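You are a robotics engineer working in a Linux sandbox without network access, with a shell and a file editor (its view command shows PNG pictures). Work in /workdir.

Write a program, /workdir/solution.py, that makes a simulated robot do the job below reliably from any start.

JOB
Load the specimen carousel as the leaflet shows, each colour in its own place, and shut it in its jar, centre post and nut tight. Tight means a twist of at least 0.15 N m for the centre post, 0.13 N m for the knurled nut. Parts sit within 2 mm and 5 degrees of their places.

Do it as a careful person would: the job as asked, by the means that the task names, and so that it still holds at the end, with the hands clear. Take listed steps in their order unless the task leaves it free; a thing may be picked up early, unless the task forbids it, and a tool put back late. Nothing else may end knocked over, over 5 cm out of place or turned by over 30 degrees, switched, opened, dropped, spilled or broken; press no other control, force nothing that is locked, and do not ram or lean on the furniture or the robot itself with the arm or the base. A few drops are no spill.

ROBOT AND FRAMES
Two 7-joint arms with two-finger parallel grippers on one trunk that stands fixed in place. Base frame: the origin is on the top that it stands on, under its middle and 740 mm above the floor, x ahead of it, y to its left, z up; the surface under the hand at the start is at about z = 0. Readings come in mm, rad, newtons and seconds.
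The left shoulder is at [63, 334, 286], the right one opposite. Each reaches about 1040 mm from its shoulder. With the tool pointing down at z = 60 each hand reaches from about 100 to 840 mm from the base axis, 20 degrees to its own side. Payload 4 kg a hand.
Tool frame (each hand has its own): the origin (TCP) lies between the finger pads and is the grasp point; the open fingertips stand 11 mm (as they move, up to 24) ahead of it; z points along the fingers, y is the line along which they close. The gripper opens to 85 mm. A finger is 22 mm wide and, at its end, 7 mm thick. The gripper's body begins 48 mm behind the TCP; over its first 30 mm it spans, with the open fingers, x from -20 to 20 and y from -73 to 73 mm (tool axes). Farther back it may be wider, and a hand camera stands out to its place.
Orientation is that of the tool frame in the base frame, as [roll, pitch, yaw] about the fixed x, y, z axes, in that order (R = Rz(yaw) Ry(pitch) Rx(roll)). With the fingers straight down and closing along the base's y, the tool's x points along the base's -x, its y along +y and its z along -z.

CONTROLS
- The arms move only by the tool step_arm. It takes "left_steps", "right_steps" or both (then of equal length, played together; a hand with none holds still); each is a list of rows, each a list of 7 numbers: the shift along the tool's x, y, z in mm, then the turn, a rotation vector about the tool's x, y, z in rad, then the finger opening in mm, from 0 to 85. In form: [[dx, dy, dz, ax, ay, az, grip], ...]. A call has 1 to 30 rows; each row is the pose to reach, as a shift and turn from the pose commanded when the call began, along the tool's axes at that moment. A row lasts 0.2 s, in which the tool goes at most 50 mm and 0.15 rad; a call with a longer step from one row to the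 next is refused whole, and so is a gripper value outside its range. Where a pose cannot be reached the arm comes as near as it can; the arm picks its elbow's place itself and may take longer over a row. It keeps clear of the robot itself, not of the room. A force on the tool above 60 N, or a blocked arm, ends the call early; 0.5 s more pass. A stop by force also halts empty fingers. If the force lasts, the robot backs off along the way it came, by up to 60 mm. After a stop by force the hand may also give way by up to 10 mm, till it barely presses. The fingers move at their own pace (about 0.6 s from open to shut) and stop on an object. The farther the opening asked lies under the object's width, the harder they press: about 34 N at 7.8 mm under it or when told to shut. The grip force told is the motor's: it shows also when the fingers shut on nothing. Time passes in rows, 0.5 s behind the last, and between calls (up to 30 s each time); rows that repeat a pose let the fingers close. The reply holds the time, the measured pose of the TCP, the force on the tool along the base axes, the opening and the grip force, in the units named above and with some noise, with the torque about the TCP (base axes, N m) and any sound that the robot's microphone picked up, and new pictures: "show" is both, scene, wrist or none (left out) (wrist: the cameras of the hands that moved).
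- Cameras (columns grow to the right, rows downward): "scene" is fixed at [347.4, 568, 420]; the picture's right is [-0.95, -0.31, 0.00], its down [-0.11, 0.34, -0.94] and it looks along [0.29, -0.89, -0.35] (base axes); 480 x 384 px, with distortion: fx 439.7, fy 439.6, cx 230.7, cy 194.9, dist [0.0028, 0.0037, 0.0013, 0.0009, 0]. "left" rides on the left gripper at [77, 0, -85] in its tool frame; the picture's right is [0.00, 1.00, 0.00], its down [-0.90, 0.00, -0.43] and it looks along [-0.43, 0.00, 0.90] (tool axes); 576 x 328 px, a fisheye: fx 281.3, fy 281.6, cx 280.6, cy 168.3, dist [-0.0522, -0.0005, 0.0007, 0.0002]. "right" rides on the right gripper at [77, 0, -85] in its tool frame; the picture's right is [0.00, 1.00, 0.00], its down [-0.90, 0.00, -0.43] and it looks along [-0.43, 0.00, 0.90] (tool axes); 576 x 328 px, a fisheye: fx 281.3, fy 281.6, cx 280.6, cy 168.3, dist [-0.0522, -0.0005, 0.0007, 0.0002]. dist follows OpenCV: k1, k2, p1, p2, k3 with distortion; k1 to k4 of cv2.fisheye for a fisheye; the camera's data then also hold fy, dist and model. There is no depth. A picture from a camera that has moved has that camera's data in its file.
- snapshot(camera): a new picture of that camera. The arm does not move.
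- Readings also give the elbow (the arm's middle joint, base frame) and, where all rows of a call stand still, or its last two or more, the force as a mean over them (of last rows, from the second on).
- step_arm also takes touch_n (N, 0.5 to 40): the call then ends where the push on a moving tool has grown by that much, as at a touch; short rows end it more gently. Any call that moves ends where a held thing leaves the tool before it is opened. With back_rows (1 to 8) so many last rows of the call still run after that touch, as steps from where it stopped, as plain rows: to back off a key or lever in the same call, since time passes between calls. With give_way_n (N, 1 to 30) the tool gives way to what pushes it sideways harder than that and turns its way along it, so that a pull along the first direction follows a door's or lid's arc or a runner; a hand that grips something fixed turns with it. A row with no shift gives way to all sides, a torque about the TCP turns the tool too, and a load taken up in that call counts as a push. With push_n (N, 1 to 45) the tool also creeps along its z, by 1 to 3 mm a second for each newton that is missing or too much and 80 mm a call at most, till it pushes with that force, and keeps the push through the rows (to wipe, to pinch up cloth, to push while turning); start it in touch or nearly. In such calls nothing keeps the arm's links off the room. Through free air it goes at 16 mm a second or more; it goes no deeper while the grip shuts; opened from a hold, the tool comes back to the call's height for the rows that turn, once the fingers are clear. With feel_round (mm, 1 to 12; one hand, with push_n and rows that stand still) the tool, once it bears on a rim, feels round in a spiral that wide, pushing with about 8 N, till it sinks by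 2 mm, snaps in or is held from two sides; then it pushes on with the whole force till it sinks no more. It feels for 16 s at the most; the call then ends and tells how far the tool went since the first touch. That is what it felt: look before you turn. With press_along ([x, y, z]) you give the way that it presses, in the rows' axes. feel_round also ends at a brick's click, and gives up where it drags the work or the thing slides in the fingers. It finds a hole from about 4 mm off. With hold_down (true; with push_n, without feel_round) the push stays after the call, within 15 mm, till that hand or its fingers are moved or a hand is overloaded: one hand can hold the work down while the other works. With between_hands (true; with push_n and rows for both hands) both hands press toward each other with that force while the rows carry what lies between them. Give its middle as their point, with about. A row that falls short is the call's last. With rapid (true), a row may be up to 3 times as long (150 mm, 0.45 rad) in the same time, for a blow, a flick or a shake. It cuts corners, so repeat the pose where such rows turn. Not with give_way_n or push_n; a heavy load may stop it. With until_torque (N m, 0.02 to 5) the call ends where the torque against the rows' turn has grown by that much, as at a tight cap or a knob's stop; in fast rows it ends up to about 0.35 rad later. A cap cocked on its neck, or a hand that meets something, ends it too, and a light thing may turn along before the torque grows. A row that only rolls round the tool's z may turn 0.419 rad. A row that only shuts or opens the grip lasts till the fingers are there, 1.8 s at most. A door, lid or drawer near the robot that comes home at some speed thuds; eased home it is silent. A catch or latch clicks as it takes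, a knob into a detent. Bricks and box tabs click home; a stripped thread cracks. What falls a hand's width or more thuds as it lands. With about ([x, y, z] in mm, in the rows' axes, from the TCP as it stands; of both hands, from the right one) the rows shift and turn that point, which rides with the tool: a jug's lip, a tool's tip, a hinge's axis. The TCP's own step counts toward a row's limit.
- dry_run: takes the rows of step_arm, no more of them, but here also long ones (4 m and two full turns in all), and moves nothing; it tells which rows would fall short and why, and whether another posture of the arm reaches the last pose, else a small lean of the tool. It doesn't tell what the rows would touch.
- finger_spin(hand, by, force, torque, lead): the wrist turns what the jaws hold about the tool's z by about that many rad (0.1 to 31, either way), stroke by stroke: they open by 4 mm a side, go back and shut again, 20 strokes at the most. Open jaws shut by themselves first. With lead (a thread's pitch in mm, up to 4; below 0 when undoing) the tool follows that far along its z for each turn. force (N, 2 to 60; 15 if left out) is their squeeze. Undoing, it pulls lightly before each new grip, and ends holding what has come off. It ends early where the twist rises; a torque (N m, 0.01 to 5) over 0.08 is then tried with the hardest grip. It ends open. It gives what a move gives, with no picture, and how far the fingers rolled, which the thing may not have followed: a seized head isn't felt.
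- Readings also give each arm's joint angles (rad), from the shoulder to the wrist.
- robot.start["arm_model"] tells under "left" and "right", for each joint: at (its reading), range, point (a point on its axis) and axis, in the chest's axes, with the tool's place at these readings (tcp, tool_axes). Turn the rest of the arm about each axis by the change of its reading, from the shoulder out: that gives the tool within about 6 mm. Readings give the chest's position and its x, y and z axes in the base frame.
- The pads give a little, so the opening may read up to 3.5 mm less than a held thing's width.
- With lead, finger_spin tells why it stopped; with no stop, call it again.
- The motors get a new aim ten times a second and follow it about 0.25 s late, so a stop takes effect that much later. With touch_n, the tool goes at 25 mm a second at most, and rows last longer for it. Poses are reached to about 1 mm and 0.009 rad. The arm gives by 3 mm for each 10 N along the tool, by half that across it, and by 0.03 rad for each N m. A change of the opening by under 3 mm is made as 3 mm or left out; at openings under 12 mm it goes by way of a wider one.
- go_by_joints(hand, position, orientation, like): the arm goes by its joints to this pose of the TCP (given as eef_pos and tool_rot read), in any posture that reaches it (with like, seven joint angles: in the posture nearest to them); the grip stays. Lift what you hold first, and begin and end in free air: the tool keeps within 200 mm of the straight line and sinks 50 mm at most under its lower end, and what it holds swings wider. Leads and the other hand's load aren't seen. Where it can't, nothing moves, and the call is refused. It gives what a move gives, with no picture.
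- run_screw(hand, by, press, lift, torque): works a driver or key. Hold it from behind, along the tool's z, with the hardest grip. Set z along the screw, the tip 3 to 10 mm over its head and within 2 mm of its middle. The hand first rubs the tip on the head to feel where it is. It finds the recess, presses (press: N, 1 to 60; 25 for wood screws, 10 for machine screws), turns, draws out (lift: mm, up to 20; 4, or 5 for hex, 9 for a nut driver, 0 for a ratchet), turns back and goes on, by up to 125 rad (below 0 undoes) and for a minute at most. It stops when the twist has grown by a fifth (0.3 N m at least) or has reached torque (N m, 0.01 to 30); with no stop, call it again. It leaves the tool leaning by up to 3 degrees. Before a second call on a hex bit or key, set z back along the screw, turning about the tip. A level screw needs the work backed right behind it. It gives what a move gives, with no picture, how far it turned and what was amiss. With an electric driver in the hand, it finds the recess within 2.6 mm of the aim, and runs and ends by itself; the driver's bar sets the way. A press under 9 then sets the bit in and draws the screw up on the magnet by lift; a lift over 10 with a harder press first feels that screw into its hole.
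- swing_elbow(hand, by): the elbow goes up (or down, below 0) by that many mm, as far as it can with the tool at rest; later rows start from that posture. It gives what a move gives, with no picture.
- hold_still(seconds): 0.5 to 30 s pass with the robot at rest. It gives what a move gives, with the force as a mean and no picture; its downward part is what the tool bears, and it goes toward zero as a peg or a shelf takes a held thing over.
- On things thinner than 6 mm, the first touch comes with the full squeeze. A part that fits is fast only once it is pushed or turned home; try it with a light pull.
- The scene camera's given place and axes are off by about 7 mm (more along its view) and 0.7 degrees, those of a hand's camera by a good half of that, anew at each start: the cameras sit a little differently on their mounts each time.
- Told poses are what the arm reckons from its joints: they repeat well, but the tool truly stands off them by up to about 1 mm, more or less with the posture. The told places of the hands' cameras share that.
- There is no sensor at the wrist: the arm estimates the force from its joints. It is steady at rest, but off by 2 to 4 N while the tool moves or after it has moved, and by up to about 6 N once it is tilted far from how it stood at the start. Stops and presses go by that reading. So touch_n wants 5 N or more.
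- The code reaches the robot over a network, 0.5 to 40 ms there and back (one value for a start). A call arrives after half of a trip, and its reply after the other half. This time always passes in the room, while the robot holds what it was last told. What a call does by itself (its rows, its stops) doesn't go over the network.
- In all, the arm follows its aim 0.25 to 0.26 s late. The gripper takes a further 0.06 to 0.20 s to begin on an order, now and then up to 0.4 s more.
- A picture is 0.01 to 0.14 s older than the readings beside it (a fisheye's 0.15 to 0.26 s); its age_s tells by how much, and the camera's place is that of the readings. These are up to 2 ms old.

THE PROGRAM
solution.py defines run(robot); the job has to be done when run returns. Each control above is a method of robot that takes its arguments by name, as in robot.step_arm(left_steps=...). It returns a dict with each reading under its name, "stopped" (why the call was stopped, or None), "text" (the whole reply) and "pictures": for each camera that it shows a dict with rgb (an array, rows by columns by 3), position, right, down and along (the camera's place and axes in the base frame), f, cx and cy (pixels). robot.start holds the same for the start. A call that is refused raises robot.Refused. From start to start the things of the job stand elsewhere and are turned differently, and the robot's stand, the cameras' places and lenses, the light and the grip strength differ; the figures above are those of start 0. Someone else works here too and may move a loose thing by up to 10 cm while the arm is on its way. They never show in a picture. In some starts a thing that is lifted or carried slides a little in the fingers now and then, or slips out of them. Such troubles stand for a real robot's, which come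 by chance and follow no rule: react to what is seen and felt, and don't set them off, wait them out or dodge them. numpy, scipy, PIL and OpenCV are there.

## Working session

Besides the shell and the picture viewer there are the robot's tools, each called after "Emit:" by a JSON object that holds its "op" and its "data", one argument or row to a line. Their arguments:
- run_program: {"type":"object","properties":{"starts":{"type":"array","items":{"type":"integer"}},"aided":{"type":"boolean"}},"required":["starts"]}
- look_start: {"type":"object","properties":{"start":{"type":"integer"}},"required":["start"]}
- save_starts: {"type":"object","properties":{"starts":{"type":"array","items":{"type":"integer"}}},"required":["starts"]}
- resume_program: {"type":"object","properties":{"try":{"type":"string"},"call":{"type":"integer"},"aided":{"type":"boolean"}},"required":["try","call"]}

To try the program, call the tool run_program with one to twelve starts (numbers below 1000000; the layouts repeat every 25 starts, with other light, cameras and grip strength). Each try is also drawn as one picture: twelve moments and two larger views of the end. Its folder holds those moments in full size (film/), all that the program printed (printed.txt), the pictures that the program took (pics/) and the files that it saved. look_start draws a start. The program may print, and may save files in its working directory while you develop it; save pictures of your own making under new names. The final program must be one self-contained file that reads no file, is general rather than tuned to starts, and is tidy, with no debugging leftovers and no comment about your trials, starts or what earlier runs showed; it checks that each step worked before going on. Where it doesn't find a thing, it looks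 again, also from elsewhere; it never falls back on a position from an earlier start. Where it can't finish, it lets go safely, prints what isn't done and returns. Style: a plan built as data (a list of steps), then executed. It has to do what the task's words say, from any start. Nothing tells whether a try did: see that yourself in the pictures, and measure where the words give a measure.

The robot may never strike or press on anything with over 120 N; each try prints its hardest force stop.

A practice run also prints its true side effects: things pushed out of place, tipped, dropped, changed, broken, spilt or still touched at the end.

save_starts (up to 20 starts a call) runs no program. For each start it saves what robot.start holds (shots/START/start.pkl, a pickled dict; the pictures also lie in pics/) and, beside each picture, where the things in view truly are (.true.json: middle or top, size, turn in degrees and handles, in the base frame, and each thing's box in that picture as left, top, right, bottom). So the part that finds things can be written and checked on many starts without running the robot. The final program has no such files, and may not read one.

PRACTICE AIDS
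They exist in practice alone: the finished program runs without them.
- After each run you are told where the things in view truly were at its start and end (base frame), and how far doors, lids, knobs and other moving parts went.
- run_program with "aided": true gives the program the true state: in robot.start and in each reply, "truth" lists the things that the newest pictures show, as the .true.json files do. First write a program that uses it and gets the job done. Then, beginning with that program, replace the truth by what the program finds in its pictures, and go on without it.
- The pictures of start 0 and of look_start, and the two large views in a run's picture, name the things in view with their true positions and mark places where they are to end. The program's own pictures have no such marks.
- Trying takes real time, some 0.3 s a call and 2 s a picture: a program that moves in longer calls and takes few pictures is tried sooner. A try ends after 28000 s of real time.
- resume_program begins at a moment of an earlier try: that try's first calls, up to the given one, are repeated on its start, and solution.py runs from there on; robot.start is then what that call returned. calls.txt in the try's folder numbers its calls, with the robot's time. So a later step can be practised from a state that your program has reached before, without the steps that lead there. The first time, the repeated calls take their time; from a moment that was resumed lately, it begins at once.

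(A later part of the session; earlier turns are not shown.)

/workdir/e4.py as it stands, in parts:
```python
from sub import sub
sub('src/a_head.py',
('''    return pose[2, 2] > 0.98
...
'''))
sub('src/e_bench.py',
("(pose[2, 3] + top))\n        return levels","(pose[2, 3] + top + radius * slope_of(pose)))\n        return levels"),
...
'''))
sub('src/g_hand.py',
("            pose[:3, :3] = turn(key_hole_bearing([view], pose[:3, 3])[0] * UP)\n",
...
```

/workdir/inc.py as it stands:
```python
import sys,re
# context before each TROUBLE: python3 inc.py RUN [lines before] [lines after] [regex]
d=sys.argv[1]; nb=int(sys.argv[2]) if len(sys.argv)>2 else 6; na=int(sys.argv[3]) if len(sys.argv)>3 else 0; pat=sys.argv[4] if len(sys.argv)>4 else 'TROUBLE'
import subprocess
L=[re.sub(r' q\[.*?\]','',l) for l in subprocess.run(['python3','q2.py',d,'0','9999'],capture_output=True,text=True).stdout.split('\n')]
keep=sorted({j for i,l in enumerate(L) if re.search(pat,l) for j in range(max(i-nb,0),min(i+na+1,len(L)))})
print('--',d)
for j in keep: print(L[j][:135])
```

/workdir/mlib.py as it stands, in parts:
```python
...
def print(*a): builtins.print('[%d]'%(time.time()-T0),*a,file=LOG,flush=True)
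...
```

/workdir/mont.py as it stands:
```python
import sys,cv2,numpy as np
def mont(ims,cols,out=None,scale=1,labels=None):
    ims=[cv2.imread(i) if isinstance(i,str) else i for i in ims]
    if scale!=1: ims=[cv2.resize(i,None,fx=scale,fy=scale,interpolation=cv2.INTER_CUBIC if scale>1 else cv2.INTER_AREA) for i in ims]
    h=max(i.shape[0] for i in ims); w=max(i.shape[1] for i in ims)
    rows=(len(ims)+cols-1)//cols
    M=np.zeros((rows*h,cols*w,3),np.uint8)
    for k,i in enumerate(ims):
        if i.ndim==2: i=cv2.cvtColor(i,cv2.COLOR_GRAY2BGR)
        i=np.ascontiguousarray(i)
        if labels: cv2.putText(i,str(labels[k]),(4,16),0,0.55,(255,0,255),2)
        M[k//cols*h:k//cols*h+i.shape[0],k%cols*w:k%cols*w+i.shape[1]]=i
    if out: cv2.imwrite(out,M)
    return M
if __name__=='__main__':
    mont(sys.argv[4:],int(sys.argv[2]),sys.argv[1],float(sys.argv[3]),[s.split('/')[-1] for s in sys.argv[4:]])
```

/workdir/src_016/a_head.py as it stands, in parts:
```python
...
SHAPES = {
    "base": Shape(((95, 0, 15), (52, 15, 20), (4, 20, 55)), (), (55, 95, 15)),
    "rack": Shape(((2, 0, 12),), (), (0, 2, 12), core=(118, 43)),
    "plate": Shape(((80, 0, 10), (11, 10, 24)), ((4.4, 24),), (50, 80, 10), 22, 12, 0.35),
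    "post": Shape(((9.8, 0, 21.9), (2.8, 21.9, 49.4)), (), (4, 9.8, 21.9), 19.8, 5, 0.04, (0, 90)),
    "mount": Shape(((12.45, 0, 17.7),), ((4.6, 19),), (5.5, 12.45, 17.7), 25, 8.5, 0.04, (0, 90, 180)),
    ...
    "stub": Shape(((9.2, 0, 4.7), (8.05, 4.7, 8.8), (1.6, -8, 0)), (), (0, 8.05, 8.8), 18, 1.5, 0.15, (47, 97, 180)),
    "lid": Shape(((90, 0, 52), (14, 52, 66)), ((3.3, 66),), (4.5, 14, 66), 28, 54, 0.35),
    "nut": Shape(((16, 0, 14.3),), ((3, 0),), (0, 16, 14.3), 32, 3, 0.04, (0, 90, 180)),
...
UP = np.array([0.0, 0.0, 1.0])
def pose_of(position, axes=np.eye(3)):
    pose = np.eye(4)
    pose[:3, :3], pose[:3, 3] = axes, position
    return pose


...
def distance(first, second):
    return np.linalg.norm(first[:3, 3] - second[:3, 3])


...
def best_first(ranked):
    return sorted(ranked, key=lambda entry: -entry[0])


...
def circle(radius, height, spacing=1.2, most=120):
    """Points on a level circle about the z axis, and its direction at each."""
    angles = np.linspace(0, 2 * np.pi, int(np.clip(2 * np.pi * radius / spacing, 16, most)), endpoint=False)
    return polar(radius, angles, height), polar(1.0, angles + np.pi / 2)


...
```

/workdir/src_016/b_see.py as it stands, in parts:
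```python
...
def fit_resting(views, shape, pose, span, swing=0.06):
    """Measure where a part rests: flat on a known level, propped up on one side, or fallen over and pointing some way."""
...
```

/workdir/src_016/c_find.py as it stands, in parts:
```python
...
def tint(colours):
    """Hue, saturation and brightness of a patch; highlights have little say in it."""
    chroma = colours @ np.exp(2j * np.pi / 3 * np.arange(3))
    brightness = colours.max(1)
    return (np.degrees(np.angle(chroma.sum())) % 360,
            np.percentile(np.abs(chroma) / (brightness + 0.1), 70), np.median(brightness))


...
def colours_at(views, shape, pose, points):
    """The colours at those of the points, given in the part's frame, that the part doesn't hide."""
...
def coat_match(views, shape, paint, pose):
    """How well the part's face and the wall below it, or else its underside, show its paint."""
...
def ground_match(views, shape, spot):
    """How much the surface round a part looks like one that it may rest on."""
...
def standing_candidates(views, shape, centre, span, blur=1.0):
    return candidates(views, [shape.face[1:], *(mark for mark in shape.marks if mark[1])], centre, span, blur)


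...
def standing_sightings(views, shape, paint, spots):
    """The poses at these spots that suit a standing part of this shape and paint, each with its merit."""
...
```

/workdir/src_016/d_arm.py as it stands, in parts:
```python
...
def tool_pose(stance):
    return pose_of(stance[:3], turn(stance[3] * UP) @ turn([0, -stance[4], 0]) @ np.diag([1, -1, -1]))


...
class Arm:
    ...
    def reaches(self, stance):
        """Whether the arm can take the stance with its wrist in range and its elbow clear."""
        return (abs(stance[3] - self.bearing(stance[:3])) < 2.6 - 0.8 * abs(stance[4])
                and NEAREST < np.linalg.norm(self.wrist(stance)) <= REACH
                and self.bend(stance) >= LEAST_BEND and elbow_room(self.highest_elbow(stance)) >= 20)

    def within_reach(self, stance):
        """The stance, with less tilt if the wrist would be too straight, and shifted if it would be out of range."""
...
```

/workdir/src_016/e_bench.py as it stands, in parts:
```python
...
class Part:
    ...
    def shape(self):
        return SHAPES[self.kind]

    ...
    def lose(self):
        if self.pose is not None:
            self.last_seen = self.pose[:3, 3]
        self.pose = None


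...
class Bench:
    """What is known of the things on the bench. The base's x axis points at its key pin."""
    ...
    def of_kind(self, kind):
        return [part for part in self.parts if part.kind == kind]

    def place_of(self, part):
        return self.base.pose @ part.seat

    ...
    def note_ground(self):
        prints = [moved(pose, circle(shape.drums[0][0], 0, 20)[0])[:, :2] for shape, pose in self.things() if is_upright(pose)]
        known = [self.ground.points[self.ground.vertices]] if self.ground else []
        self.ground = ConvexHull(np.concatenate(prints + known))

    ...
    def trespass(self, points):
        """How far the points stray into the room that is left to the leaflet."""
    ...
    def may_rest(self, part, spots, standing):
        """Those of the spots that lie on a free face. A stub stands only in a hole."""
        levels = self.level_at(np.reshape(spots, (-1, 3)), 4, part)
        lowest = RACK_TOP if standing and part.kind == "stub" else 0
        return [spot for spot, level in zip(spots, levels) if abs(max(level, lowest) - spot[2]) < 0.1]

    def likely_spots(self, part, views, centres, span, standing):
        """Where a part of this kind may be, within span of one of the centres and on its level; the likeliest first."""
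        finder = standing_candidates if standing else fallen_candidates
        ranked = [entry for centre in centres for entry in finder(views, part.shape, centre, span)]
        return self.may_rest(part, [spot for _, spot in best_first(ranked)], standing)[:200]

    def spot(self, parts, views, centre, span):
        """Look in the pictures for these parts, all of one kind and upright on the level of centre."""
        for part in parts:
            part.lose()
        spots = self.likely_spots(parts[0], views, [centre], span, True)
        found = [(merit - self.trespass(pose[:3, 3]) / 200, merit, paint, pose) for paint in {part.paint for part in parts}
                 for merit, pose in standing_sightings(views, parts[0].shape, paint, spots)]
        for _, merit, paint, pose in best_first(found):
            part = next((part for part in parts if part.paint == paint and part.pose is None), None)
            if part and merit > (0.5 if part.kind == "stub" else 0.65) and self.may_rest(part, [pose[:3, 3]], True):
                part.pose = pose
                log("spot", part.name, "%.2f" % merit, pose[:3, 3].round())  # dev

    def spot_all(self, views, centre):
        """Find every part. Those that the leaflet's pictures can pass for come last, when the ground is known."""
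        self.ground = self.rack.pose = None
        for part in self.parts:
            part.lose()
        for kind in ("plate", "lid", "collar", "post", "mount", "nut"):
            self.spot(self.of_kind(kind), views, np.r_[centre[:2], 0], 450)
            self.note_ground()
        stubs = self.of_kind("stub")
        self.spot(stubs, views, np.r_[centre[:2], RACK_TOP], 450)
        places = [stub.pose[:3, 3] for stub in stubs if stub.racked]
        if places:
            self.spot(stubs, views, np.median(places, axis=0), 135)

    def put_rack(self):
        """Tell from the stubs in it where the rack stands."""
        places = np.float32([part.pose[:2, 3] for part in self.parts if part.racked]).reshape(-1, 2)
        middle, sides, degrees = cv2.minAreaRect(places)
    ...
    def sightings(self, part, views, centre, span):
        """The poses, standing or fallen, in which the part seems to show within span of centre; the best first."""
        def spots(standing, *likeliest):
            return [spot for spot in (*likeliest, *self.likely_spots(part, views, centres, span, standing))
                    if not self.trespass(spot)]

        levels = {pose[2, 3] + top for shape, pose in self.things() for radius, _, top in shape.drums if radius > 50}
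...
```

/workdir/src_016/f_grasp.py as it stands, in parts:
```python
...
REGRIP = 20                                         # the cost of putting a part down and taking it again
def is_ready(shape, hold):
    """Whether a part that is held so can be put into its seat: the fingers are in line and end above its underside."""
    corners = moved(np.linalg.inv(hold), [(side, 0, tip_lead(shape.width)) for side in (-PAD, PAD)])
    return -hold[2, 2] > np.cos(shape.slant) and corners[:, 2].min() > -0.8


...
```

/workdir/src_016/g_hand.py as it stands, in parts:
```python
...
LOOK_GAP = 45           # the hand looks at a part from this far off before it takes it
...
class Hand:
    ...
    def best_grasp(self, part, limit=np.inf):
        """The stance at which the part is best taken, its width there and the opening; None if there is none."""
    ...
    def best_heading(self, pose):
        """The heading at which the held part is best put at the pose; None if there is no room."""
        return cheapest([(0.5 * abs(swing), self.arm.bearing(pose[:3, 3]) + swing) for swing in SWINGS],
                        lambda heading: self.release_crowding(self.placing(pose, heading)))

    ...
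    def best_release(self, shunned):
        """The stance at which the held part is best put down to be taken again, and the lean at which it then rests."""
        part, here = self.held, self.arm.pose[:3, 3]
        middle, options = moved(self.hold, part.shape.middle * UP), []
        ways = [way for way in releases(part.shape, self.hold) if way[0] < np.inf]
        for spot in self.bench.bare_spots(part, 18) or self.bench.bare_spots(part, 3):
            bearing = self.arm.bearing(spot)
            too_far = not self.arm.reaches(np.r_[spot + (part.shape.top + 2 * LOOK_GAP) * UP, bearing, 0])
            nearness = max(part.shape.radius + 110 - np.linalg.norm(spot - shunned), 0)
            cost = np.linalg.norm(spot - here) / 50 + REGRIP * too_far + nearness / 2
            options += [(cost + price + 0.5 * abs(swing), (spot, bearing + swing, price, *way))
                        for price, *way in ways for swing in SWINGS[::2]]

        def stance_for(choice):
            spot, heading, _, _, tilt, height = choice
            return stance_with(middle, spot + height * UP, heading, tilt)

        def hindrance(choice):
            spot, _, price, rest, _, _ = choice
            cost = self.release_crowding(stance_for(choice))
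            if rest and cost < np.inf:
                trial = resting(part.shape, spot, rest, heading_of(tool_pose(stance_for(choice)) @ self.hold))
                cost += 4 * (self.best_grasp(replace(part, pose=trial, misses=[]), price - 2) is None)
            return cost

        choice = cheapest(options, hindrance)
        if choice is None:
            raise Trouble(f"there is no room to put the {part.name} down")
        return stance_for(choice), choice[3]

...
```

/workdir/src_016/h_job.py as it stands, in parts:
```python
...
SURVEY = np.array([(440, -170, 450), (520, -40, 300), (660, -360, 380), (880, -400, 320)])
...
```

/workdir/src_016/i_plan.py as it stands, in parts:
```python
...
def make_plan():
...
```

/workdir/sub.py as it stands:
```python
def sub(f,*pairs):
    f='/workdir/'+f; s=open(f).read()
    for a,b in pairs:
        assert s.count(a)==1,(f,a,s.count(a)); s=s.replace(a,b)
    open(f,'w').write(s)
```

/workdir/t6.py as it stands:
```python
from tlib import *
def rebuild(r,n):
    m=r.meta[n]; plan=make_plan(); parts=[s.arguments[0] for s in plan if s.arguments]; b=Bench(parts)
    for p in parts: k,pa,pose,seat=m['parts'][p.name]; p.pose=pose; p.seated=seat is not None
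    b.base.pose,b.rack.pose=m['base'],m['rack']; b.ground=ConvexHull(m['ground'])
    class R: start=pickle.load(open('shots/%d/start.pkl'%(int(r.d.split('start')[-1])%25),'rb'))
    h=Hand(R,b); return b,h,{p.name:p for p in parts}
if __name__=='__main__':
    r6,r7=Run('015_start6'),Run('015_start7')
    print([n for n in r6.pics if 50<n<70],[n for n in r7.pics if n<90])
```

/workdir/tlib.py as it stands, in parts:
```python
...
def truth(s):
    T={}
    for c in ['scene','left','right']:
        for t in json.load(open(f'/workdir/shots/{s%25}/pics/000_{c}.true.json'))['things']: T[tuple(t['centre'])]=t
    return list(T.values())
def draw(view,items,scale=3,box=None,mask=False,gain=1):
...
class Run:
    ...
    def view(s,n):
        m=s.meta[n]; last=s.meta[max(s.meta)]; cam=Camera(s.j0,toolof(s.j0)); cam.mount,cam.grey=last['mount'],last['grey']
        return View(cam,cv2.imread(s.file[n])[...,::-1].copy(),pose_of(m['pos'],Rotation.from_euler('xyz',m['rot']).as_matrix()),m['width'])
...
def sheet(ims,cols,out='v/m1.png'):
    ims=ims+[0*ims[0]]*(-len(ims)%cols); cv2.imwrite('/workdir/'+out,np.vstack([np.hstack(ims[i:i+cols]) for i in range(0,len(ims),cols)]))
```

```bash
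cd /workdir; ls *.py
```

```text
all.py
camlib.py
choose.py
choose_012.py
dev.py
dims.py
e1.py
e2.py
e3.py
e4.py
ev.py
ex1.py
ex2.py
ex3.py
ex4.py
ex5.py
fitlib.py
geo1.py
geo2.py
geo3.py
ik.py
inc.py
kin.py
leaf.py
lean.py
lf.py
mlib.py
mock.py
mont.py
posture.py
q.py
q2.py
room.py
solution.py
sub.py
t1.py
t10.py
t11.py
t12.py
t13.py
t2.py
t3.py
t4.py
t5.py
t6.py
t6b.py
t7.py
t7b.py
t8.py
t9.py
tlib.py
up.py
```

```bash
cd /workdir && cat tlib.py | head -60; cat t12.py | head -40; sed -n 1,16p runs/016_start503/log.txt | cut -c1-200
```

```text
import glob,json,pickle,sys,time,cv2,numpy as np
np.set_printoptions(precision=2,suppress=True,linewidth=200)
for f in sorted(glob.glob('/workdir/src/[a-y]_*.py')): exec(compile(open(f).read(),f,'exec'))
from mont import mont
def log(*a): print(*a)
NOM=pose_of([77,0,-85],np.array([[0,1,0],[-0.9026,0,-0.4305],[-0.4305,0,0.9026]]).T)
def pic(png):
    j=json.load(open(png[:-4]+'.json')); j['rgb']=cv2.imread(png)[...,::-1].copy(); return j
def toolof(j):
    return pose_of(j['position'],Rotation.from_matrix(np.column_stack([j[n] for n in('right','down','along')])).as_matrix())@np.linalg.inv(NOM)
def loadrun(d,openings):
    J=[pic(f) for f in sorted(glob.glob(d+'/pics/*_right.png'))[1:]]
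    cam=Camera(J[0],toolof(J[0])); return cam,[View(cam,j['rgb'],toolof(j),w) for j,w in zip(J,openings)]
def truth(s):
    T={}
    for c in ['scene','left','right']:
        for t in json.load(open(f'/workdir/shots/{s%25}/pics/000_{c}.true.json'))['things']: T[tuple(t['centre'])]=t
    return list(T.values())
def draw(view,items,scale=3,box=None,mask=False,gain=1):
    im=np.clip(view.image[...,::-1]*140*gain,0,255).astype(np.uint8)
    if mask: im[cv2.morphologyEx(view.clear,cv2.MORPH_GRADIENT,np.ones((2,2)))>0]=(0,255,0)
    P=[view.project(moved(p,outline_from(view,s,p)[0])) for s,p in items]
    if box is None: x0=y0=0
    else:
        c=P[0].mean(0) if box[0] is None else box[:2]; h=box[2]; x0,y0=int(c[0]-h),int(c[1]-h)
        im=cv2.warpAffine(im,np.float32([[1,0,-x0],[0,1,-y0]]),(2*h,2*h))
    im=cv2.resize(im,None,fx=scale,fy=scale,interpolation=cv2.INTER_CUBIC)
    for p in P:
        for u,v in p: cv2.circle(im,(int((u-x0+.5)*scale),int((v-y0+.5)*scale)),1 if scale>4 else 0,(255,0,255) if scale<5 else (255,255,0),-1)
    return im
def dataset(s):
    cam,V=loadrun(f'runs/009_start{s}',[85]*3+[44]*3+[85]*6+[30])
    b,sc=find_seal(V[:2],(560,-350),200); cam.grey=bench_colour(V[:2],b)
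    for v in V: v.__dict__.pop('image',None)
    m0=cam.mount; b,ok=calibrate(V[:2]+V[6:9],b)
    for v in V: v.__dict__.pop('clear',None)
    return cam,V,b,sc,ok,np.linalg.inv(m0)@cam.mount
class Run:
    def __init__(s,d):
        s.d=d if '/' in d else '/workdir/runs/'+d; s.meta=pickle.load(open(s.d+'/meta.pkl','rb')); s.j0=pic(s.d+'/pics/000_right.png')
        import re; s.pics=[int(n) for n in re.findall(r"#(\d+) [^\n]*'show'",open(s.d+'/log.txt').read())]
        F=sorted(glob.glob(s.d+'/pics/*_right.png'),key=lambda f:int(f.split('/')[-1].split('_')[0]))[1:]; s.file=dict(zip(s.pics,F)); s.pics=[n for n in s.pics if n in s.meta]
    def view(s,n):
        m=s.meta[n]; last=s.meta[max(s.meta)]; cam=Camera(s.j0,toolof(s.j0)); cam.mount,cam.grey=last['mount'],last['grey']
        return View(cam,cv2.imread(s.file[n])[...,::-1].copy(),pose_of(m['pos'],Rotation.from_euler('xyz',m['rot']).as_matrix()),m['width'])
    def held(s,n):
        m=s.meta[n]; return (SHAPES[m['parts'][m['held']][0]],s.view(n).tool@m['hold']) if m['held'] else None
    def show(s,n,scale=1,box=None,over=True):
        h=s.held(n); im=draw(s.view(n),[h] if h and over else [],scale,box); cv2.putText(im,s.d[-3:]+' #%d'%n,(4,14),0,.5,(255,0,255),1); return im
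def sheet(ims,cols,out='v/m1.png'):
    ims=ims+[0*ims[0]]*(-len(ims)%cols); cv2.imwrite('/workdir/'+out,np.vstack([np.hstack(ims[i:i+cols]) for i in range(0,len(ims),cols)]))
from t6 import *
r=Run('015_start5'); b,h,P=rebuild(r,max(r.meta)); a=h.arm; sh=SHAPES['collar']
def ok(xy):
    pose=pose_of([*xy,0]); be=a.bearing(pose[:3,3])
    return any(all(a.reaches(x) for x in(s,raised(s,45),backed_off(s,45))) for st,_,_ in list(standing_grasps(sh,pose,be))[10::2] for s in st[8:17])
lim={}
for y in range(-700,-50,50):
    x=1080
    while x>800 and not ok((x,y)): x-=10
    lim[y]=x
print(lim)
pts=np.array([t['centre'][:2] for s in range(25) for t in truth(s) if t['name'] in('grounding collar','small mount')])
f=lambda p:np.interp(p[...,1],list(lim),list(lim.values()))+5-p[...,0]
print(len(pts),np.sort(f(pts))[:12].round(),pts[np.argsort(f(pts))[:6]].round())
rng=np.random.default_rng(0); D=polar(rng.uniform(30,100,500),rng.uniform(0,7,500))[:,:2]; print('unreachable after move',(f(pts[:,None]+D)<0).mean())
[0] === STEP move the left hand aside
[14]   #1 step[0] {} t=3.3 p=[487.0, -395.4, 241.1] rot=[3.141, 0.002, -3.141] F=[-0.2, -0.2, -0.1] Tz=-0.02 w=85.1/0 q=[ 0.58  0.52  1.12  1.67 -0.49  1.26 -2.5 ] 
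[14] === STEP find the parts
[18]   #2 step[4] {} t=4.6 p=[487.0, -394.5, 400.3] rot=[3.141, 0.004, -3.141] F=[-0.5, 1.7, -0.5] Tz=0.03 w=85.1/0 q=[ 0.56  0.41  1.17  1.25 -0.38  1.7  -2.62] 
[39]   #3 go_b[0] {} t=10.7 p=[406.7, -170.5, 341.1] rot=[3.14, -0.442, 0.003] F=[-0.3, 0.2, 0.1] Tz=0.04 w=85.1/0 q=[ 0.37 -0.08 -0.24  1.92  0.28  0.95 -0.74] 
[47]   #4 step[2] {'show': 'wrist'} t=11.7 p=[406.8, -170.8, 339.7] rot=[-3.142, -0.45, 0.002] F=[-0.7, 0.8, -0.6] Tz=0.06 w=85.1/0 q=[ 0.37 -0.08 -0.24  1.93  0.29  0.94 -0.74] 
[61]   #5 step[7] {'show': 'wrist'} t=13.8 p=[487.5, -40.6, 190.4] rot=[-3.142, -0.45, 0.002] F=[-0.3, -0.6, -0.9] Tz=0.07 w=85.1/0 q=[ 0.56  0.44 -0.29  1.84  0.74  0.69 -1.34] 
[80]   #6 step[10] {'show': 'wrist'} t=16.3 p=[626.8, -361.5, 270.6] rot=[-3.136, -0.445, -0.005] F=[-0.2, 0.0, 0.8] Tz=0.03 w=85.1/0 q=[-0.43  0.41 -0.5   1.62  0.28  0.72 -0.17] 
[95]   #7 step[7] {'show': 'wrist'} t=18.3 p=[846.0, -401.0, 209.7] rot=[-3.138, -0.443, -0.005] F=[-1.2, -1.0, 0.2] Tz=0.13 w=85.1/0 q=[-0.23  0.99 -0.4   0.72  0.34  1.03 -0.03] 
[96] seal [ 559.  -334.5    0. ] 0.9987609
[119]   #8 step[16] {'show': 'wrist'} t=23.0 p=[559.1, -335.2, 99.8] rot=[-3.141, 0.002, -1.4] F=[-0.9, 1.3, 1.8] Tz=0.13 w=85.1/0 q=[-0.07  0.68 -0.09  1.61  0.08  0.86 -1.45] 
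[136]   #9 step[13] {'show': 'wrist'} t=26.2 p=[559.2, -334.7, 99.5] rot=[3.141, -0.002, -0.003] F=[-2.0, -0.4, 0.4] Tz=0.06 w=85.1/0 q=[-0.3   0.73 -0.46  1.6   0.39  0.9  -0.32] 
[154]   #10 step[14] {'show': 'wrist'} t=29.6 p=[559.0, -334.8, 99.8] rot=[-3.141, 0.002, 1.396] F=[0.1, -0.6, 0.5] Tz=0.11 w=85.1/0 q=[-0.48  0.84 -0.83  1.59  0.7   1.03  0.84] 
[154] calibrated [ 556.16 -336.44    0.  ] 0.7 [ 72.26   0.96 -80.72] [171. 174. 180.]
[157] spot plate 0.82 [ 321. -126.    0.]
[160] spot lid 0.85 [ 743. -538.    0.]
```

```bash
cd /workdir && cat > t14.py <<'E'
from t6 import *
r=Run('016_start503'); V=[r.view(n) for n in (4,5,6,7)]
plan=make_plan(); parts=[s.arguments[0] for s in plan if s.arguments]; b=Bench(parts); b.base.pose=r.meta[11]['base']
for kind,paint,c in(('nut','black',(637,-144,0)),('stub','black',(451,41,12))):
    sh=SHAPES[kind]; c=np.array(c,float)
    C=best_first(standing_candidates(V,sh,c,12)); print(kind,[(round(s,2),p) for s,p in C])
    for s,p in C[:2]:
        pose,share=fit_resting(V,sh,pose_of(p),2); print(' fit',pose[:3,3],share,coat_match(V,sh,paint,pose),ground_match(V,sh,pose[:3,3]))
        print(' tint',tint(colours_at(V,sh,pose,circle(5,sh.face[2],3)[0])))
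ims=[draw(v,[(SHAPES['stub'],pose_of([451,41,12.]))],8,(None,None,20),gain=1.5) for v in V[:2]]+[draw(v,[(SHAPES['nut'],pose_of([637,-144,0.]))],8,(None,None,20),gain=1.5) for v in V[:3]]
sheet(ims,5)
E
python3 t14.py
```

```text
nut [(np.float32(0.77), array([ 637., -145.,    0.]))]
 fit [ 637.82 -144.27    0.  ] 0.6080402010050251 1.0 1.0
 tint (np.float64(21.433077717346873), np.float64(0.038510857656656614), np.float64(0.3432616889476776))
stub [(np.float32(0.64), array([451.,  42.,  12.]))]
 fit [450.85  42.75  12.  ] 0.5098039215686274 1.0 1.0
 tint (np.float64(20.829167679254137), np.float64(0.051029915572656584), np.float64(0.3470908850431442))
```

View /workdir/v/m1.png

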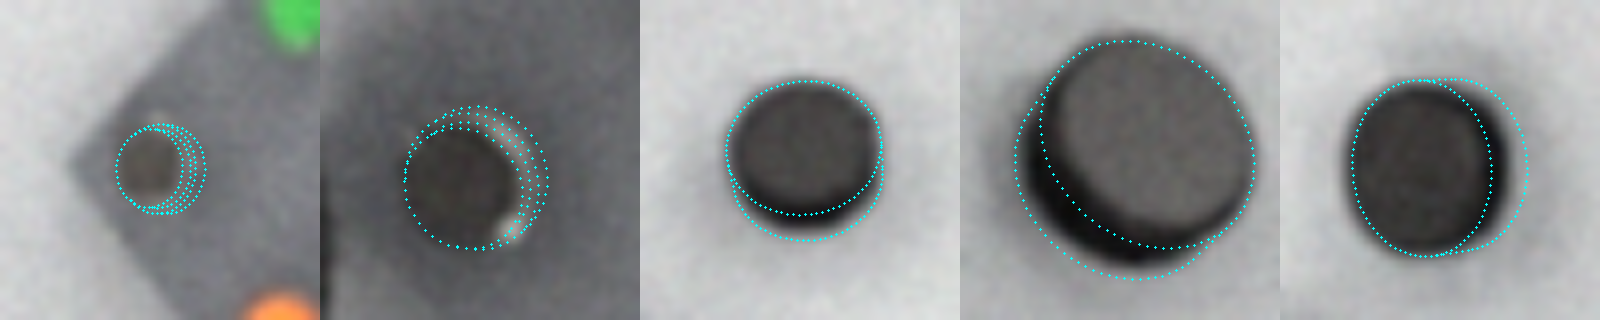

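```bash
cd /workdir && python3 - <<'E'
from sub import sub
sub('src/e_bench.py',
('''        return [spot for spot, level in zip(spots, levels) if abs(max(level, lowest) - spot[2]) < 0.1]
''','''        return [spot for spot, level in zip(spots, levels) if abs(max(level, lowest) - spot[2]) < 0.1 and not self.trespass(spot)]
'''),
('"""Those of the spots that lie on a free face. A stub stands only in a hole."""','"""Those of the spots that lie on a free face, and not on the leaflet. A stub stands only in a hole."""'),
('''        found = [(merit - self.trespass(pose[:3, 3]) / 200, merit, paint, pose) for paint in {part.paint for part in parts}
                 for merit, pose in standing_sightings(views, parts[0].shape, paint, spots)]
        for _, merit, paint, pose in best_first(found):
''','''        found = [(merit, paint, pose) for paint in {part.paint for part in parts}
                 for merit, pose in standing_sightings(views, parts[0].shape, paint, spots)]
        for merit, paint, pose in best_first(found):
'''),
('''        def spots(standing, *likeliest):
            return [spot for spot in (*likeliest, *self.likely_spots(part, views, centres, span, standing))
                    if not self.trespass(spot)]
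''','''        def spots(standing, *likeliest):
            return [*likeliest, *self.likely_spots(part, views, centres, span, standing)]
'''),
('''        for kind in ("plate", "lid", "collar", "post", "mount", "nut"):
            self.spot(self.of_kind(kind), views, np.r_[centre[:2], 0], 450)
            self.note_ground()
''','''        for kinds in (("plate", "lid"), ("collar", "post", "mount", "nut")):
            for kind in kinds:
                self.spot(self.of_kind(kind), views, np.r_[centre[:2], 0], 450)
            self.note_ground()
'''))
E
cat > t15.py <<'E'
from t6 import *
import os
def log(*a): pass
import tlib; tlib.log=log
for d in sorted(glob.glob('runs/01[3-6]_start*'))[int(sys.argv[1])::2]:
    try:
        r=Run(d.split('/')[1]); V=[r.view(n) for n in r.pics[:4]]
    except Exception as e: continue
    s=int(d.split('start')[1]); T=truth(s)
    plan=make_plan(); parts=[x.arguments[0] for x in plan if x.arguments]; b=Bench(parts); b.base.pose=next(r.meta[n]['base'] for n in sorted(r.meta) if r.meta[n]['base'] is not None)
    out=[]
    def spot(self,parts,views,centre,span):
        for part in parts: part.lose()
        spots=self.likely_spots(parts[0],views,[centre],span,True)
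        found=[(m,paint,pose) for paint in {p.paint for p in parts} for m,pose in standing_sightings(views,parts[0].shape,paint,spots)]
        tr=[];fa=[]
        for m,paint,pose in best_first(found):
            part=next((p for p in parts if p.paint==paint and p.pose is None),None)
            if not self.may_rest(parts[0] if part is None else part,[pose[:3,3]],True): continue
            if any(p.pose is not None and distance(p.pose,pose)<6 for p in parts): continue
            if part and m>0.3: part.pose=pose; tr.append((m,part))
            else: fa.append(m)
        off=[min(np.linalg.norm(np.array(t['centre'][:2])-p.pose[:2,3]) for t in T) for m,p in tr]
        out.append('%s %d/%d %.2f|%.2f%s'%(parts[0].kind[:3],len(tr),len(parts),min([m for m,_ in tr],default=0),max(fa,default=0),'' if max(off,default=0)<6 else '!%d'%max(off)))
    Bench.spot=spot
    b.spot_all(V,SURVEY.mean(0)); print(d[5:].replace('_start','/'),' '.join(out),flush=True)
E
(OMP_NUM_THREADS=1 python3 t15.py 0 > v/a.txt 2>&1 & OMP_NUM_THREADS=1 python3 t15.py 1 > v/b.txt 2>&1; wait); cat v/a.txt v/b.txt | sort | cut -c1-190
```

```text
014/1 pla 1/1 0.93|0.44 lid 1/1 0.85|0.37!134 col 3/3 0.92|0.23 pos 1/1 0.93|0.38!92 mou 3/3 0.81|0.50 nut 1/1 0.84|0.42!95 stu 10/10 0.72|0.56!47 stu 10/10 0.73|0.43!47
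014/2 pla 1/1 0.85|0.32 lid 1/1 0.89|0.37!143 col 3/3 0.97|0.00 pos 1/1 0.93|0.41!59 mou 3/3 0.85|0.39 nut 1/1 0.85|0.35!95 stu 10/10 0.74|0.42!47 stu 10/10 0.74|0.37!47
014/3 pla 1/1 0.86|0.45 lid 1/1 0.88|0.43!127 col 3/3 0.94|0.18 pos 1/1 0.93|0.39!57 mou 3/3 0.88|0.42 nut 1/1 0.84|0.36!72 stu 10/10 0.70|0.49!47 stu 10/10 0.71|0.39!47
014/4 pla 1/1 0.86|0.45 lid 1/1 0.91|0.43!153 col 3/3 0.96|0.19 pos 1/1 0.90|0.33!129 mou 3/3 0.81|0.41 nut 1/1 0.88|0.32!82 stu 10/10 0.75|0.48!47 stu 10/10 0.76|0.38!47
014/5 pla 1/1 0.82|0.39 lid 1/1 0.92|0.41!131 col 3/3 0.96|0.19 pos 1/1 0.89|0.40!96 mou 3/3 0.89|0.42 nut 1/1 0.87|0.42!94 stu 10/10 0.72|0.47!47 stu 10/10 0.73|0.48!47
014/6 pla 1/1 0.89|0.54 lid 1/1 0.91|0.44!131 col 3/3 0.91|0.22 pos 1/1 0.91|0.40!60 mou 3/3 0.94|0.44 nut 1/1 0.85|0.49!84 stu 10/10 0.76|0.48!48 stu 10/10 0.75|0.41!48
014/7 pla 1/1 0.93|0.54 lid 1/1 0.91|0.49!155 col 2/3 0.93|0.24 pos 1/1 0.91|0.38!116 mou 3/3 0.86|0.41 nut 1/1 0.85|0.53!59 stu 10/10 0.72|0.54!47 stu 10/10 0.71|0.50!47
014/8 pla 1/1 0.87|0.36 lid 1/1 0.89|0.41!123 col 3/3 0.91|0.00 pos 1/1 0.83|0.36!65 mou 3/3 0.88|0.39 nut 1/1 0.85|0.39!68 stu 10/10 0.72|0.47!47 stu 10/10 0.71|0.36!47
015/0 pla 1/1 0.83|0.56 lid 1/1 0.93|0.43!210 col 3/3 0.84|0.19 pos 1/1 0.89|0.44!51 mou 3/3 0.84|0.59 nut 1/1 0.85|0.48!123 stu 10/10 0.71|0.57!48 stu 10/10 0.73|0.40!47
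015/1 pla 1/1 0.92|0.34 lid 1/1 0.85|0.38!133 col 3/3 0.71|0.23 pos 1/1 0.88|0.39!92 mou 3/3 0.70|0.51 nut 1/1 0.82|0.44!96 stu 10/10 0.65|0.58!47 stu 10/10 0.66|0.43!47
015/10 pla 1/1 0.89|0.43 lid 1/1 0.91|0.35!143 col 3/3 0.91|0.27 pos 1/1 0.93|0.38!56 mou 3/3 0.91|0.36 nut 1/1 0.85|0.36!75 stu 10/10 0.74|0.45!48 stu 10/10 0.75|0.19!48
015/11 pla 1/1 0.87|0.48 lid 1/1 0.91|0.41!133 col 3/3 0.92|0.00 pos 1/1 0.93|0.41!63 mou 3/3 0.94|0.41 nut 1/1 0.78|0.36!104 stu 10/10 0.71|0.49!47 stu 10/10 0.77|0.45!47
015/2 pla 1/1 0.85|0.39 lid 1/1 0.86|0.38!144 col 3/3 0.95|0.00 pos 1/1 0.93|0.34!58 mou 3/3 0.84|0.43 nut 1/1 0.89|0.36!95 stu 10/10 0.70|0.43!47 stu 10/10 0.68|0.38!47
015/3 pla 1/1 0.87|0.40 lid 1/1 0.84|0.39!127 col 3/3 0.95|0.18 pos 1/1 0.92|0.36!57 mou 3/3 0.90|0.42 nut 1/1 0.83|0.38!72 stu 10/10 0.68|0.45!47 stu 10/10 0.67|0.38!47
015/4 pla 1/1 0.92|0.46 lid 1/1 0.92|0.43!152 col 3/3 0.95|0.28 pos 1/1 0.93|0.39!128 mou 3/3 0.92|0.42 nut 1/1 0.86|0.39!81 stu 10/10 0.74|0.51!48 stu 10/10 0.74|0.38!48
015/5 pla 1/1 0.80|0.41 lid 1/1 0.93|0.41!131 col 3/3 0.95|0.25 pos 1/1 0.90|0.37!96 mou 3/3 0.83|0.44 nut 1/1 0.81|0.43!93 stu 10/10 0.66|0.48!48 stu 10/10 0.70|0.47!48
015/6 pla 1/1 0.83|0.54 lid 1/1 0.92|0.49!132 col 3/3 0.96|0.22 pos 1/1 0.91|0.42!60 mou 3/3 0.90|0.43 nut 1/1 0.87|0.45!83 stu 10/10 0.77|0.47!48 stu 10/10 0.78|0.42!48
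015/7 pla 1/1 0.92|0.50 lid 1/1 0.92|0.45!154 col 2/3 0.96|0.16 pos 1/1 0.91|0.41!116 mou 3/3 0.93|0.49 nut 1/1 0.85|0.47!59 stu 10/10 0.75|0.56!47 stu 10/10 0.74|0.54!47
015/8 pla 1/1 0.90|0.36 lid 1/1 0.85|0.38!123 col 3/3 0.89|0.00 pos 1/1 0.91|0.34!66 mou 3/3 0.74|0.43 nut 1/1 0.78|0.36!67 stu 10/10 0.63|0.38!48 stu 10/10 0.63|0.36!48
015/9 pla 1/1 0.86|0.47 lid 1/1 0.92|0.48!169 col 3/3 0.95|0.21 pos 1/1 0.87|0.35!100 mou 3/3 0.93|0.46 nut 1/1 0.84|0.43!81 stu 10/10 0.77|0.51!47 stu 10/10 0.78|0.52!47
016/500 pla 1/1 0.77|0.49 lid 1/1 0.92|0.48!209 col 3/3 0.95|0.19 pos 1/1 0.94|0.39!52 mou 3/3 0.90|0.52 nut 1/1 0.87|0.49!122 stu 10/10 0.72|0.58!48 stu 10/10 0.68|0.37!48
016/501 pla 1/1 0.87|0.50 lid 1/1 0.88|0.44!136 col 3/3 0.95|0.14 pos 1/1 0.93|0.37!91 mou 3/3 0.90|0.56 nut 1/1 0.81|0.41!95 stu 10/10 0.69|0.58!48 stu 10/10 0.72|0.34!48
016/502 pla 1/1 0.75|0.44 lid 1/1 0.78|0.44!143 col 3/3 0.70|0.14 pos 1/1 0.87|0.36!61 mou 3/3 0.84|0.35 nut 1/1 0.84|0.37!95 stu 10/10 0.64|0.41!47 stu 10/10 0.63|0.28!47
016/503 pla 1/1 0.82|0.45 lid 1/1 0.85|0.42!126 col 3/3 0.82|0.00 pos 1/1 0.78|0.40!56 mou 3/3 0.79|0.38 nut 1/1 0.61|0.39!73 stu 10/10 0.51|0.44!47 stu 10/10 0.50|0.41!47
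016/504 pla 1/1 0.93|0.36 lid 1/1 0.83|0.39!153 col 3/3 0.88|0.10 pos 1/1 0.89|0.39!128 mou 3/3 0.84|0.44 nut 1/1 0.83|0.37!81 stu 10/10 0.59|0.49!47 stu 10/10 0.60|0.39!47
016/505 pla 1/1 0.84|0.32 lid 1/1 0.91|0.35!131 col 3/3 0.95|0.23 pos 1/1 0.93|0.38!96 mou 3/3 0.94|0.43 nut 1/1 0.87|0.39!93 stu 10/10 0.78|0.58!47 stu 10/10 0.78|0.49!47
016/506 pla 1/1 0.87|0.48 lid 1/1 0.87|0.43!131 col 3/3 0.94|0.24 pos 1/1 0.90|0.33!60 mou 3/3 0.91|0.43 nut 1/1 0.85|0.36!83 stu 10/10 0.68|0.43!47 stu 10/10 0.69|0.44!47
016/507 pla 1/1 0.84|0.46 lid 1/1 0.87|0.46!154 col 3/3 0.91|0.00 pos 1/1 0.90|0.34!116 mou 3/3 0.92|0.40 nut 1/1 0.68|0.43!59 stu 10/10 0.67|0.44!47 stu 10/10 0.67|0.35!47
016/508 pla 1/1 0.89|0.50 lid 1/1 0.91|0.47!123 col 3/3 0.94|0.00 pos 1/1 0.91|0.39!65 mou 3/3 0.89|0.46 nut 1/1 0.86|0.45!68 stu 10/10 0.73|0.61!47 stu 10/10 0.72|0.38!47
016/509 pla 1/1 0.88|0.32 lid 1/1 0.92|0.37!170 col 3/3 0.96|0.22 pos 1/1 0.86|0.34!99 mou 3/3 0.95|0.41 nut 1/1 0.82|0.43!81 stu 10/10 0.76|0.54!48 stu 10/10 0.77|0.53!48
016/510 pla 1/1 0.87|0.44 lid 1/1 0.88|0.40!143 col 3/3 0.92|0.00 pos 1/1 0.93|0.34!55 mou 3/3 0.84|0.41 nut 1/1 0.89|0.32!75 stu 10/10 0.63|0.45!48 stu 10/10 0.57|0.31!48
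016/511 pla 1/1 0.86|0.53 lid 1/1 0.93|0.41!135 col 3/3 0.95|0.15 pos 1/1 0.90|0.41!61 mou 3/3 0.92|0.46 nut 1/1 0.87|0.43!104 stu 10/10 0.79|0.53!47 stu 10/10 0.79|0.39!47
```

```bash
cd /workdir && python3 - <<'E'
from sub import sub
sub('src/e_bench.py',
('''        if places:
            self.spot(stubs, views, np.median(places, axis=0), 135)
''','''        if places:
            middle = np.median(places, axis=0)
            self.spot(stubs, views, middle, 135)
            for stub in stubs:
                stub.last_seen = middle
'''))
E
grep -n -E "STEP put the lid|aside|grasp lid" runs/016_start505/log.txt | tail -18 | cut -c1-150; awk '/STEP put the lid/{f=1} f' runs/016_start505/log.txt | grep -o -E "#[0-9]+" | head -40 | tr '\n' ' '
```

```text
188:[1766] aside red mount's collar [ 757.93 -264.52   27.4     0.1     0.31] rest 0.00
214:[1887] aside green mount's collar [ 756.27 -354.46   27.12   -0.03    0.47] rest 0.00
389:[2772] === STEP put the lid in its place
390:[2772] grasp lid [ 844.55 -555.28   79.79   -0.28    0.42] width 28.0 opening 40.0
395:[2789] aside lid [ 843.39 -553.56   79.9    -0.28    0.42] rest 0.00
401:[2814] grasp lid [ 844.7  -553.98   79.79   -0.28    0.42] width 28.0 opening 40.0
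406:[2827] aside lid [ 844.05 -554.03   80.2    -0.28    0.42] rest 0.00
412:[2851] grasp lid [ 845.94 -554.24   79.79   -0.28    0.42] width 28.0 opening 40.0
417:[2863] aside lid [ 845.77 -554.56   79.91   -0.28    0.42] rest 0.00
423:[2884] grasp lid [ 846.43 -554.64   79.79   -0.28    0.42] width 28.0 opening 40.0
428:[2897] aside lid [ 846.75 -554.74   79.51   -0.28    0.42] rest 0.00
434:[2919] grasp lid [ 846.71 -555.47   79.79   -0.28    0.42] width 28.0 opening 40.0
439:[2930] aside lid [ 846.42 -555.02   79.5    -0.28    0.42] rest 0.00
445:[2951] grasp lid [ 848.03 -555.     79.79   -0.45    0.42] width 28.0 opening 40.0
450:[2963] aside lid [ 846.09 -533.88   80.     -0.25    0.42] rest 0.00
456:[2984] grasp lid [ 848.55 -533.79   79.74   -0.43    0.37] width 28.0 opening 40.0
461:[2996] aside lid [ 816.98 -534.02   79.7    -0.26    0.37] rest 0.00
467:[3019] grasp lid [ 819.02 -533.98   79.92   -0.44    0.26] width 28.0 opening 40.0
#185 #186 #187 #188 #189 #190 #191 #192 #193 #194 #195 #196 #197 #198 #199 #200 #201 #202 #203 #204 #205 #206 #207 #208 #209 #210 #211 #212 #213 #214 #215 #216 #217 #218 #219 #220 #221 #222 #223 #224 
```

```bash
cd /workdir && python3 - <<'E'
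from sub import sub
sub('src/g_hand.py',
('''            too_far = not self.arm.reaches(np.r_[spot + (part.shape.top + 2 * LOOK_GAP) * UP, bearing, 0])
            nearness = max(part.shape.radius + 110 - np.linalg.norm(spot - shunned), 0)
            cost = np.linalg.norm(spot - here) / 50 + REGRIP * too_far + nearness / 2
''','''            above = np.r_[spot + (part.shape.top + 2 * LOOK_GAP) * UP, bearing, 0]
            overreach = REGRIP * (not self.arm.reaches(above)) + np.linalg.norm(self.arm.within_reach(above) - above) / 5
            nearness = max(part.shape.radius + 110 - np.linalg.norm(spot - shunned), 0)
            cost = np.linalg.norm(spot - here) / 50 + overreach + nearness / 2
'''))
sub('src/a_head.py',('(4.5, 14, 66), 28, 54, 0.35)','(4.5, 14, 66), 28, 54, 0.5)'))
E
cat > t16.py <<'E'
from t6 import *
r=Run('016_start505'); n=max(k for k in r.meta if k<=188); b,h,P=rebuild(r,n); lid=P['lid']; print(n,lid.pose[:3,3],b.base.pose[:3,3])
h.arm.joints=np.zeros(7)
for xy in [(848,-556),(880,-560),(800,-640),(860,-480)]:
    lid.pose=pose_of([*xy,0.]); h.held=None; g=h.best_grasp(lid)
    if g is None: print(xy,None); continue
    h.held,h.hold,h.held_width=lid,np.linalg.inv(tool_pose(g[0]))@lid.pose,27; h.arm.pose=tool_pose(g[0])
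    print(xy,g[0],'ready',is_ready(lid.shape,h.hold),'heading',h.best_heading(b.place_of(lid)),'aside',h.best_release(np.inf)[0])
E
python3 t16.py; python3 inc.py 016_start502 12 3 "didn't get hold" | cut -c1-260 | head -60
```

```text
188 [ 846.97 -554.66    0.  ] [ 579.46 -324.7    -0.19]
(848, -556) [ 844.91 -555.13   80.29   -0.28    0.42] ready True heading 0.018345714916970887 aside [ 756.29 -444.2    80.29   -0.16    0.42]
(880, -560) [ 876.65 -558.41   80.28   -0.44    0.47] ready True heading -0.5052530606813279 aside [ 755.8  -444.12   80.28   -0.16    0.47]
(800, -640) [ 796.58 -638.58   80.28   -0.39    0.47] ready True heading -0.5052530606813279 aside [ 755.8  -444.12   80.28   -0.16    0.47]
(860, -480) [ 857.3  -479.51   80.24   -0.18    0.37] ready True heading 0.018345714916970887 aside [ 756.75 -444.27   80.24   -0.16    0.37]
-- 016_start502
   hole None
#39 step[11]T [542, -326, 57] h-0.67 t0.00 w24.8/42 
   lower black mount [ 0.25 0.25 -1.39] comp [ 0.01 -0.35]
#40 step[1] [542, -326, 57] h-0.68 t0.00 w33.2/0 
#41 step[4]* [542, -327, 98] h-0.68 t0.00 w33.2/0 
   left black mount [ 1.24 -0.28 0. ] share 0.65
   === STEP put the red mount in its place
   grasp red mount [ 782.55 -397.47 26.15 0.26 0.05] width 25.0 opening 37.0
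#42 step[11]* [780, -398, 70] h0.26 t0.05 w37.2/0 
   measure red mount shift [ 0.1 -0.01 0. ] share 0.78 paint 1.00
#43 step[9]T [784, -398, 33] h0.26 t0.05 w37.6/1 
#44 step[1] [784, -398, 33] h0.26 t0.05 w37.6/1 
   TROUBLE the fingers didn't get hold of the red mount
   === STEP put the red mount in its place
#45 step[2] [782, -398, 56] h0.26 t0.05 w37.2/0 
#46 step[9]* [749, -461, 141] h0.00 t0.45 w15.2/0 
#47 step[7]* [748, -336, 142] h0.00 t0.45 w15.2/0 
#48 step[7]* [748, -444, 90] h0.00 t0.45 w15.2/0 
#49 step[6]* [748, -353, 91] h-0.00 t0.44 w15.2/0 
   close 0.69 [ 782. -397. 0.] 1.00
   grasp red mount [ 781.56 -397.26 26.62 0.61 0.1 ] width 25.0 opening 37.0
#50 step[9]* [777, -400, 71] h0.61 t0.11 w37.2/0 
   measure red mount shift [0.25 0.98 0. ] share 0.80 paint 1.00
#51 step[9]T [783, -397, 33] h0.61 t0.11 w37.6/0 
#52 step[1] [783, -397, 33] h0.61 t0.11 w37.6/1 
   TROUBLE the fingers didn't get hold of the red mount
   === STEP put the red mount in its place
#53 step[2] [781, -396, 57] h0.61 t0.10 w37.2/0 
#54 step[11]* [748, -459, 141] h0.00 t0.44 w15.2/0 
```

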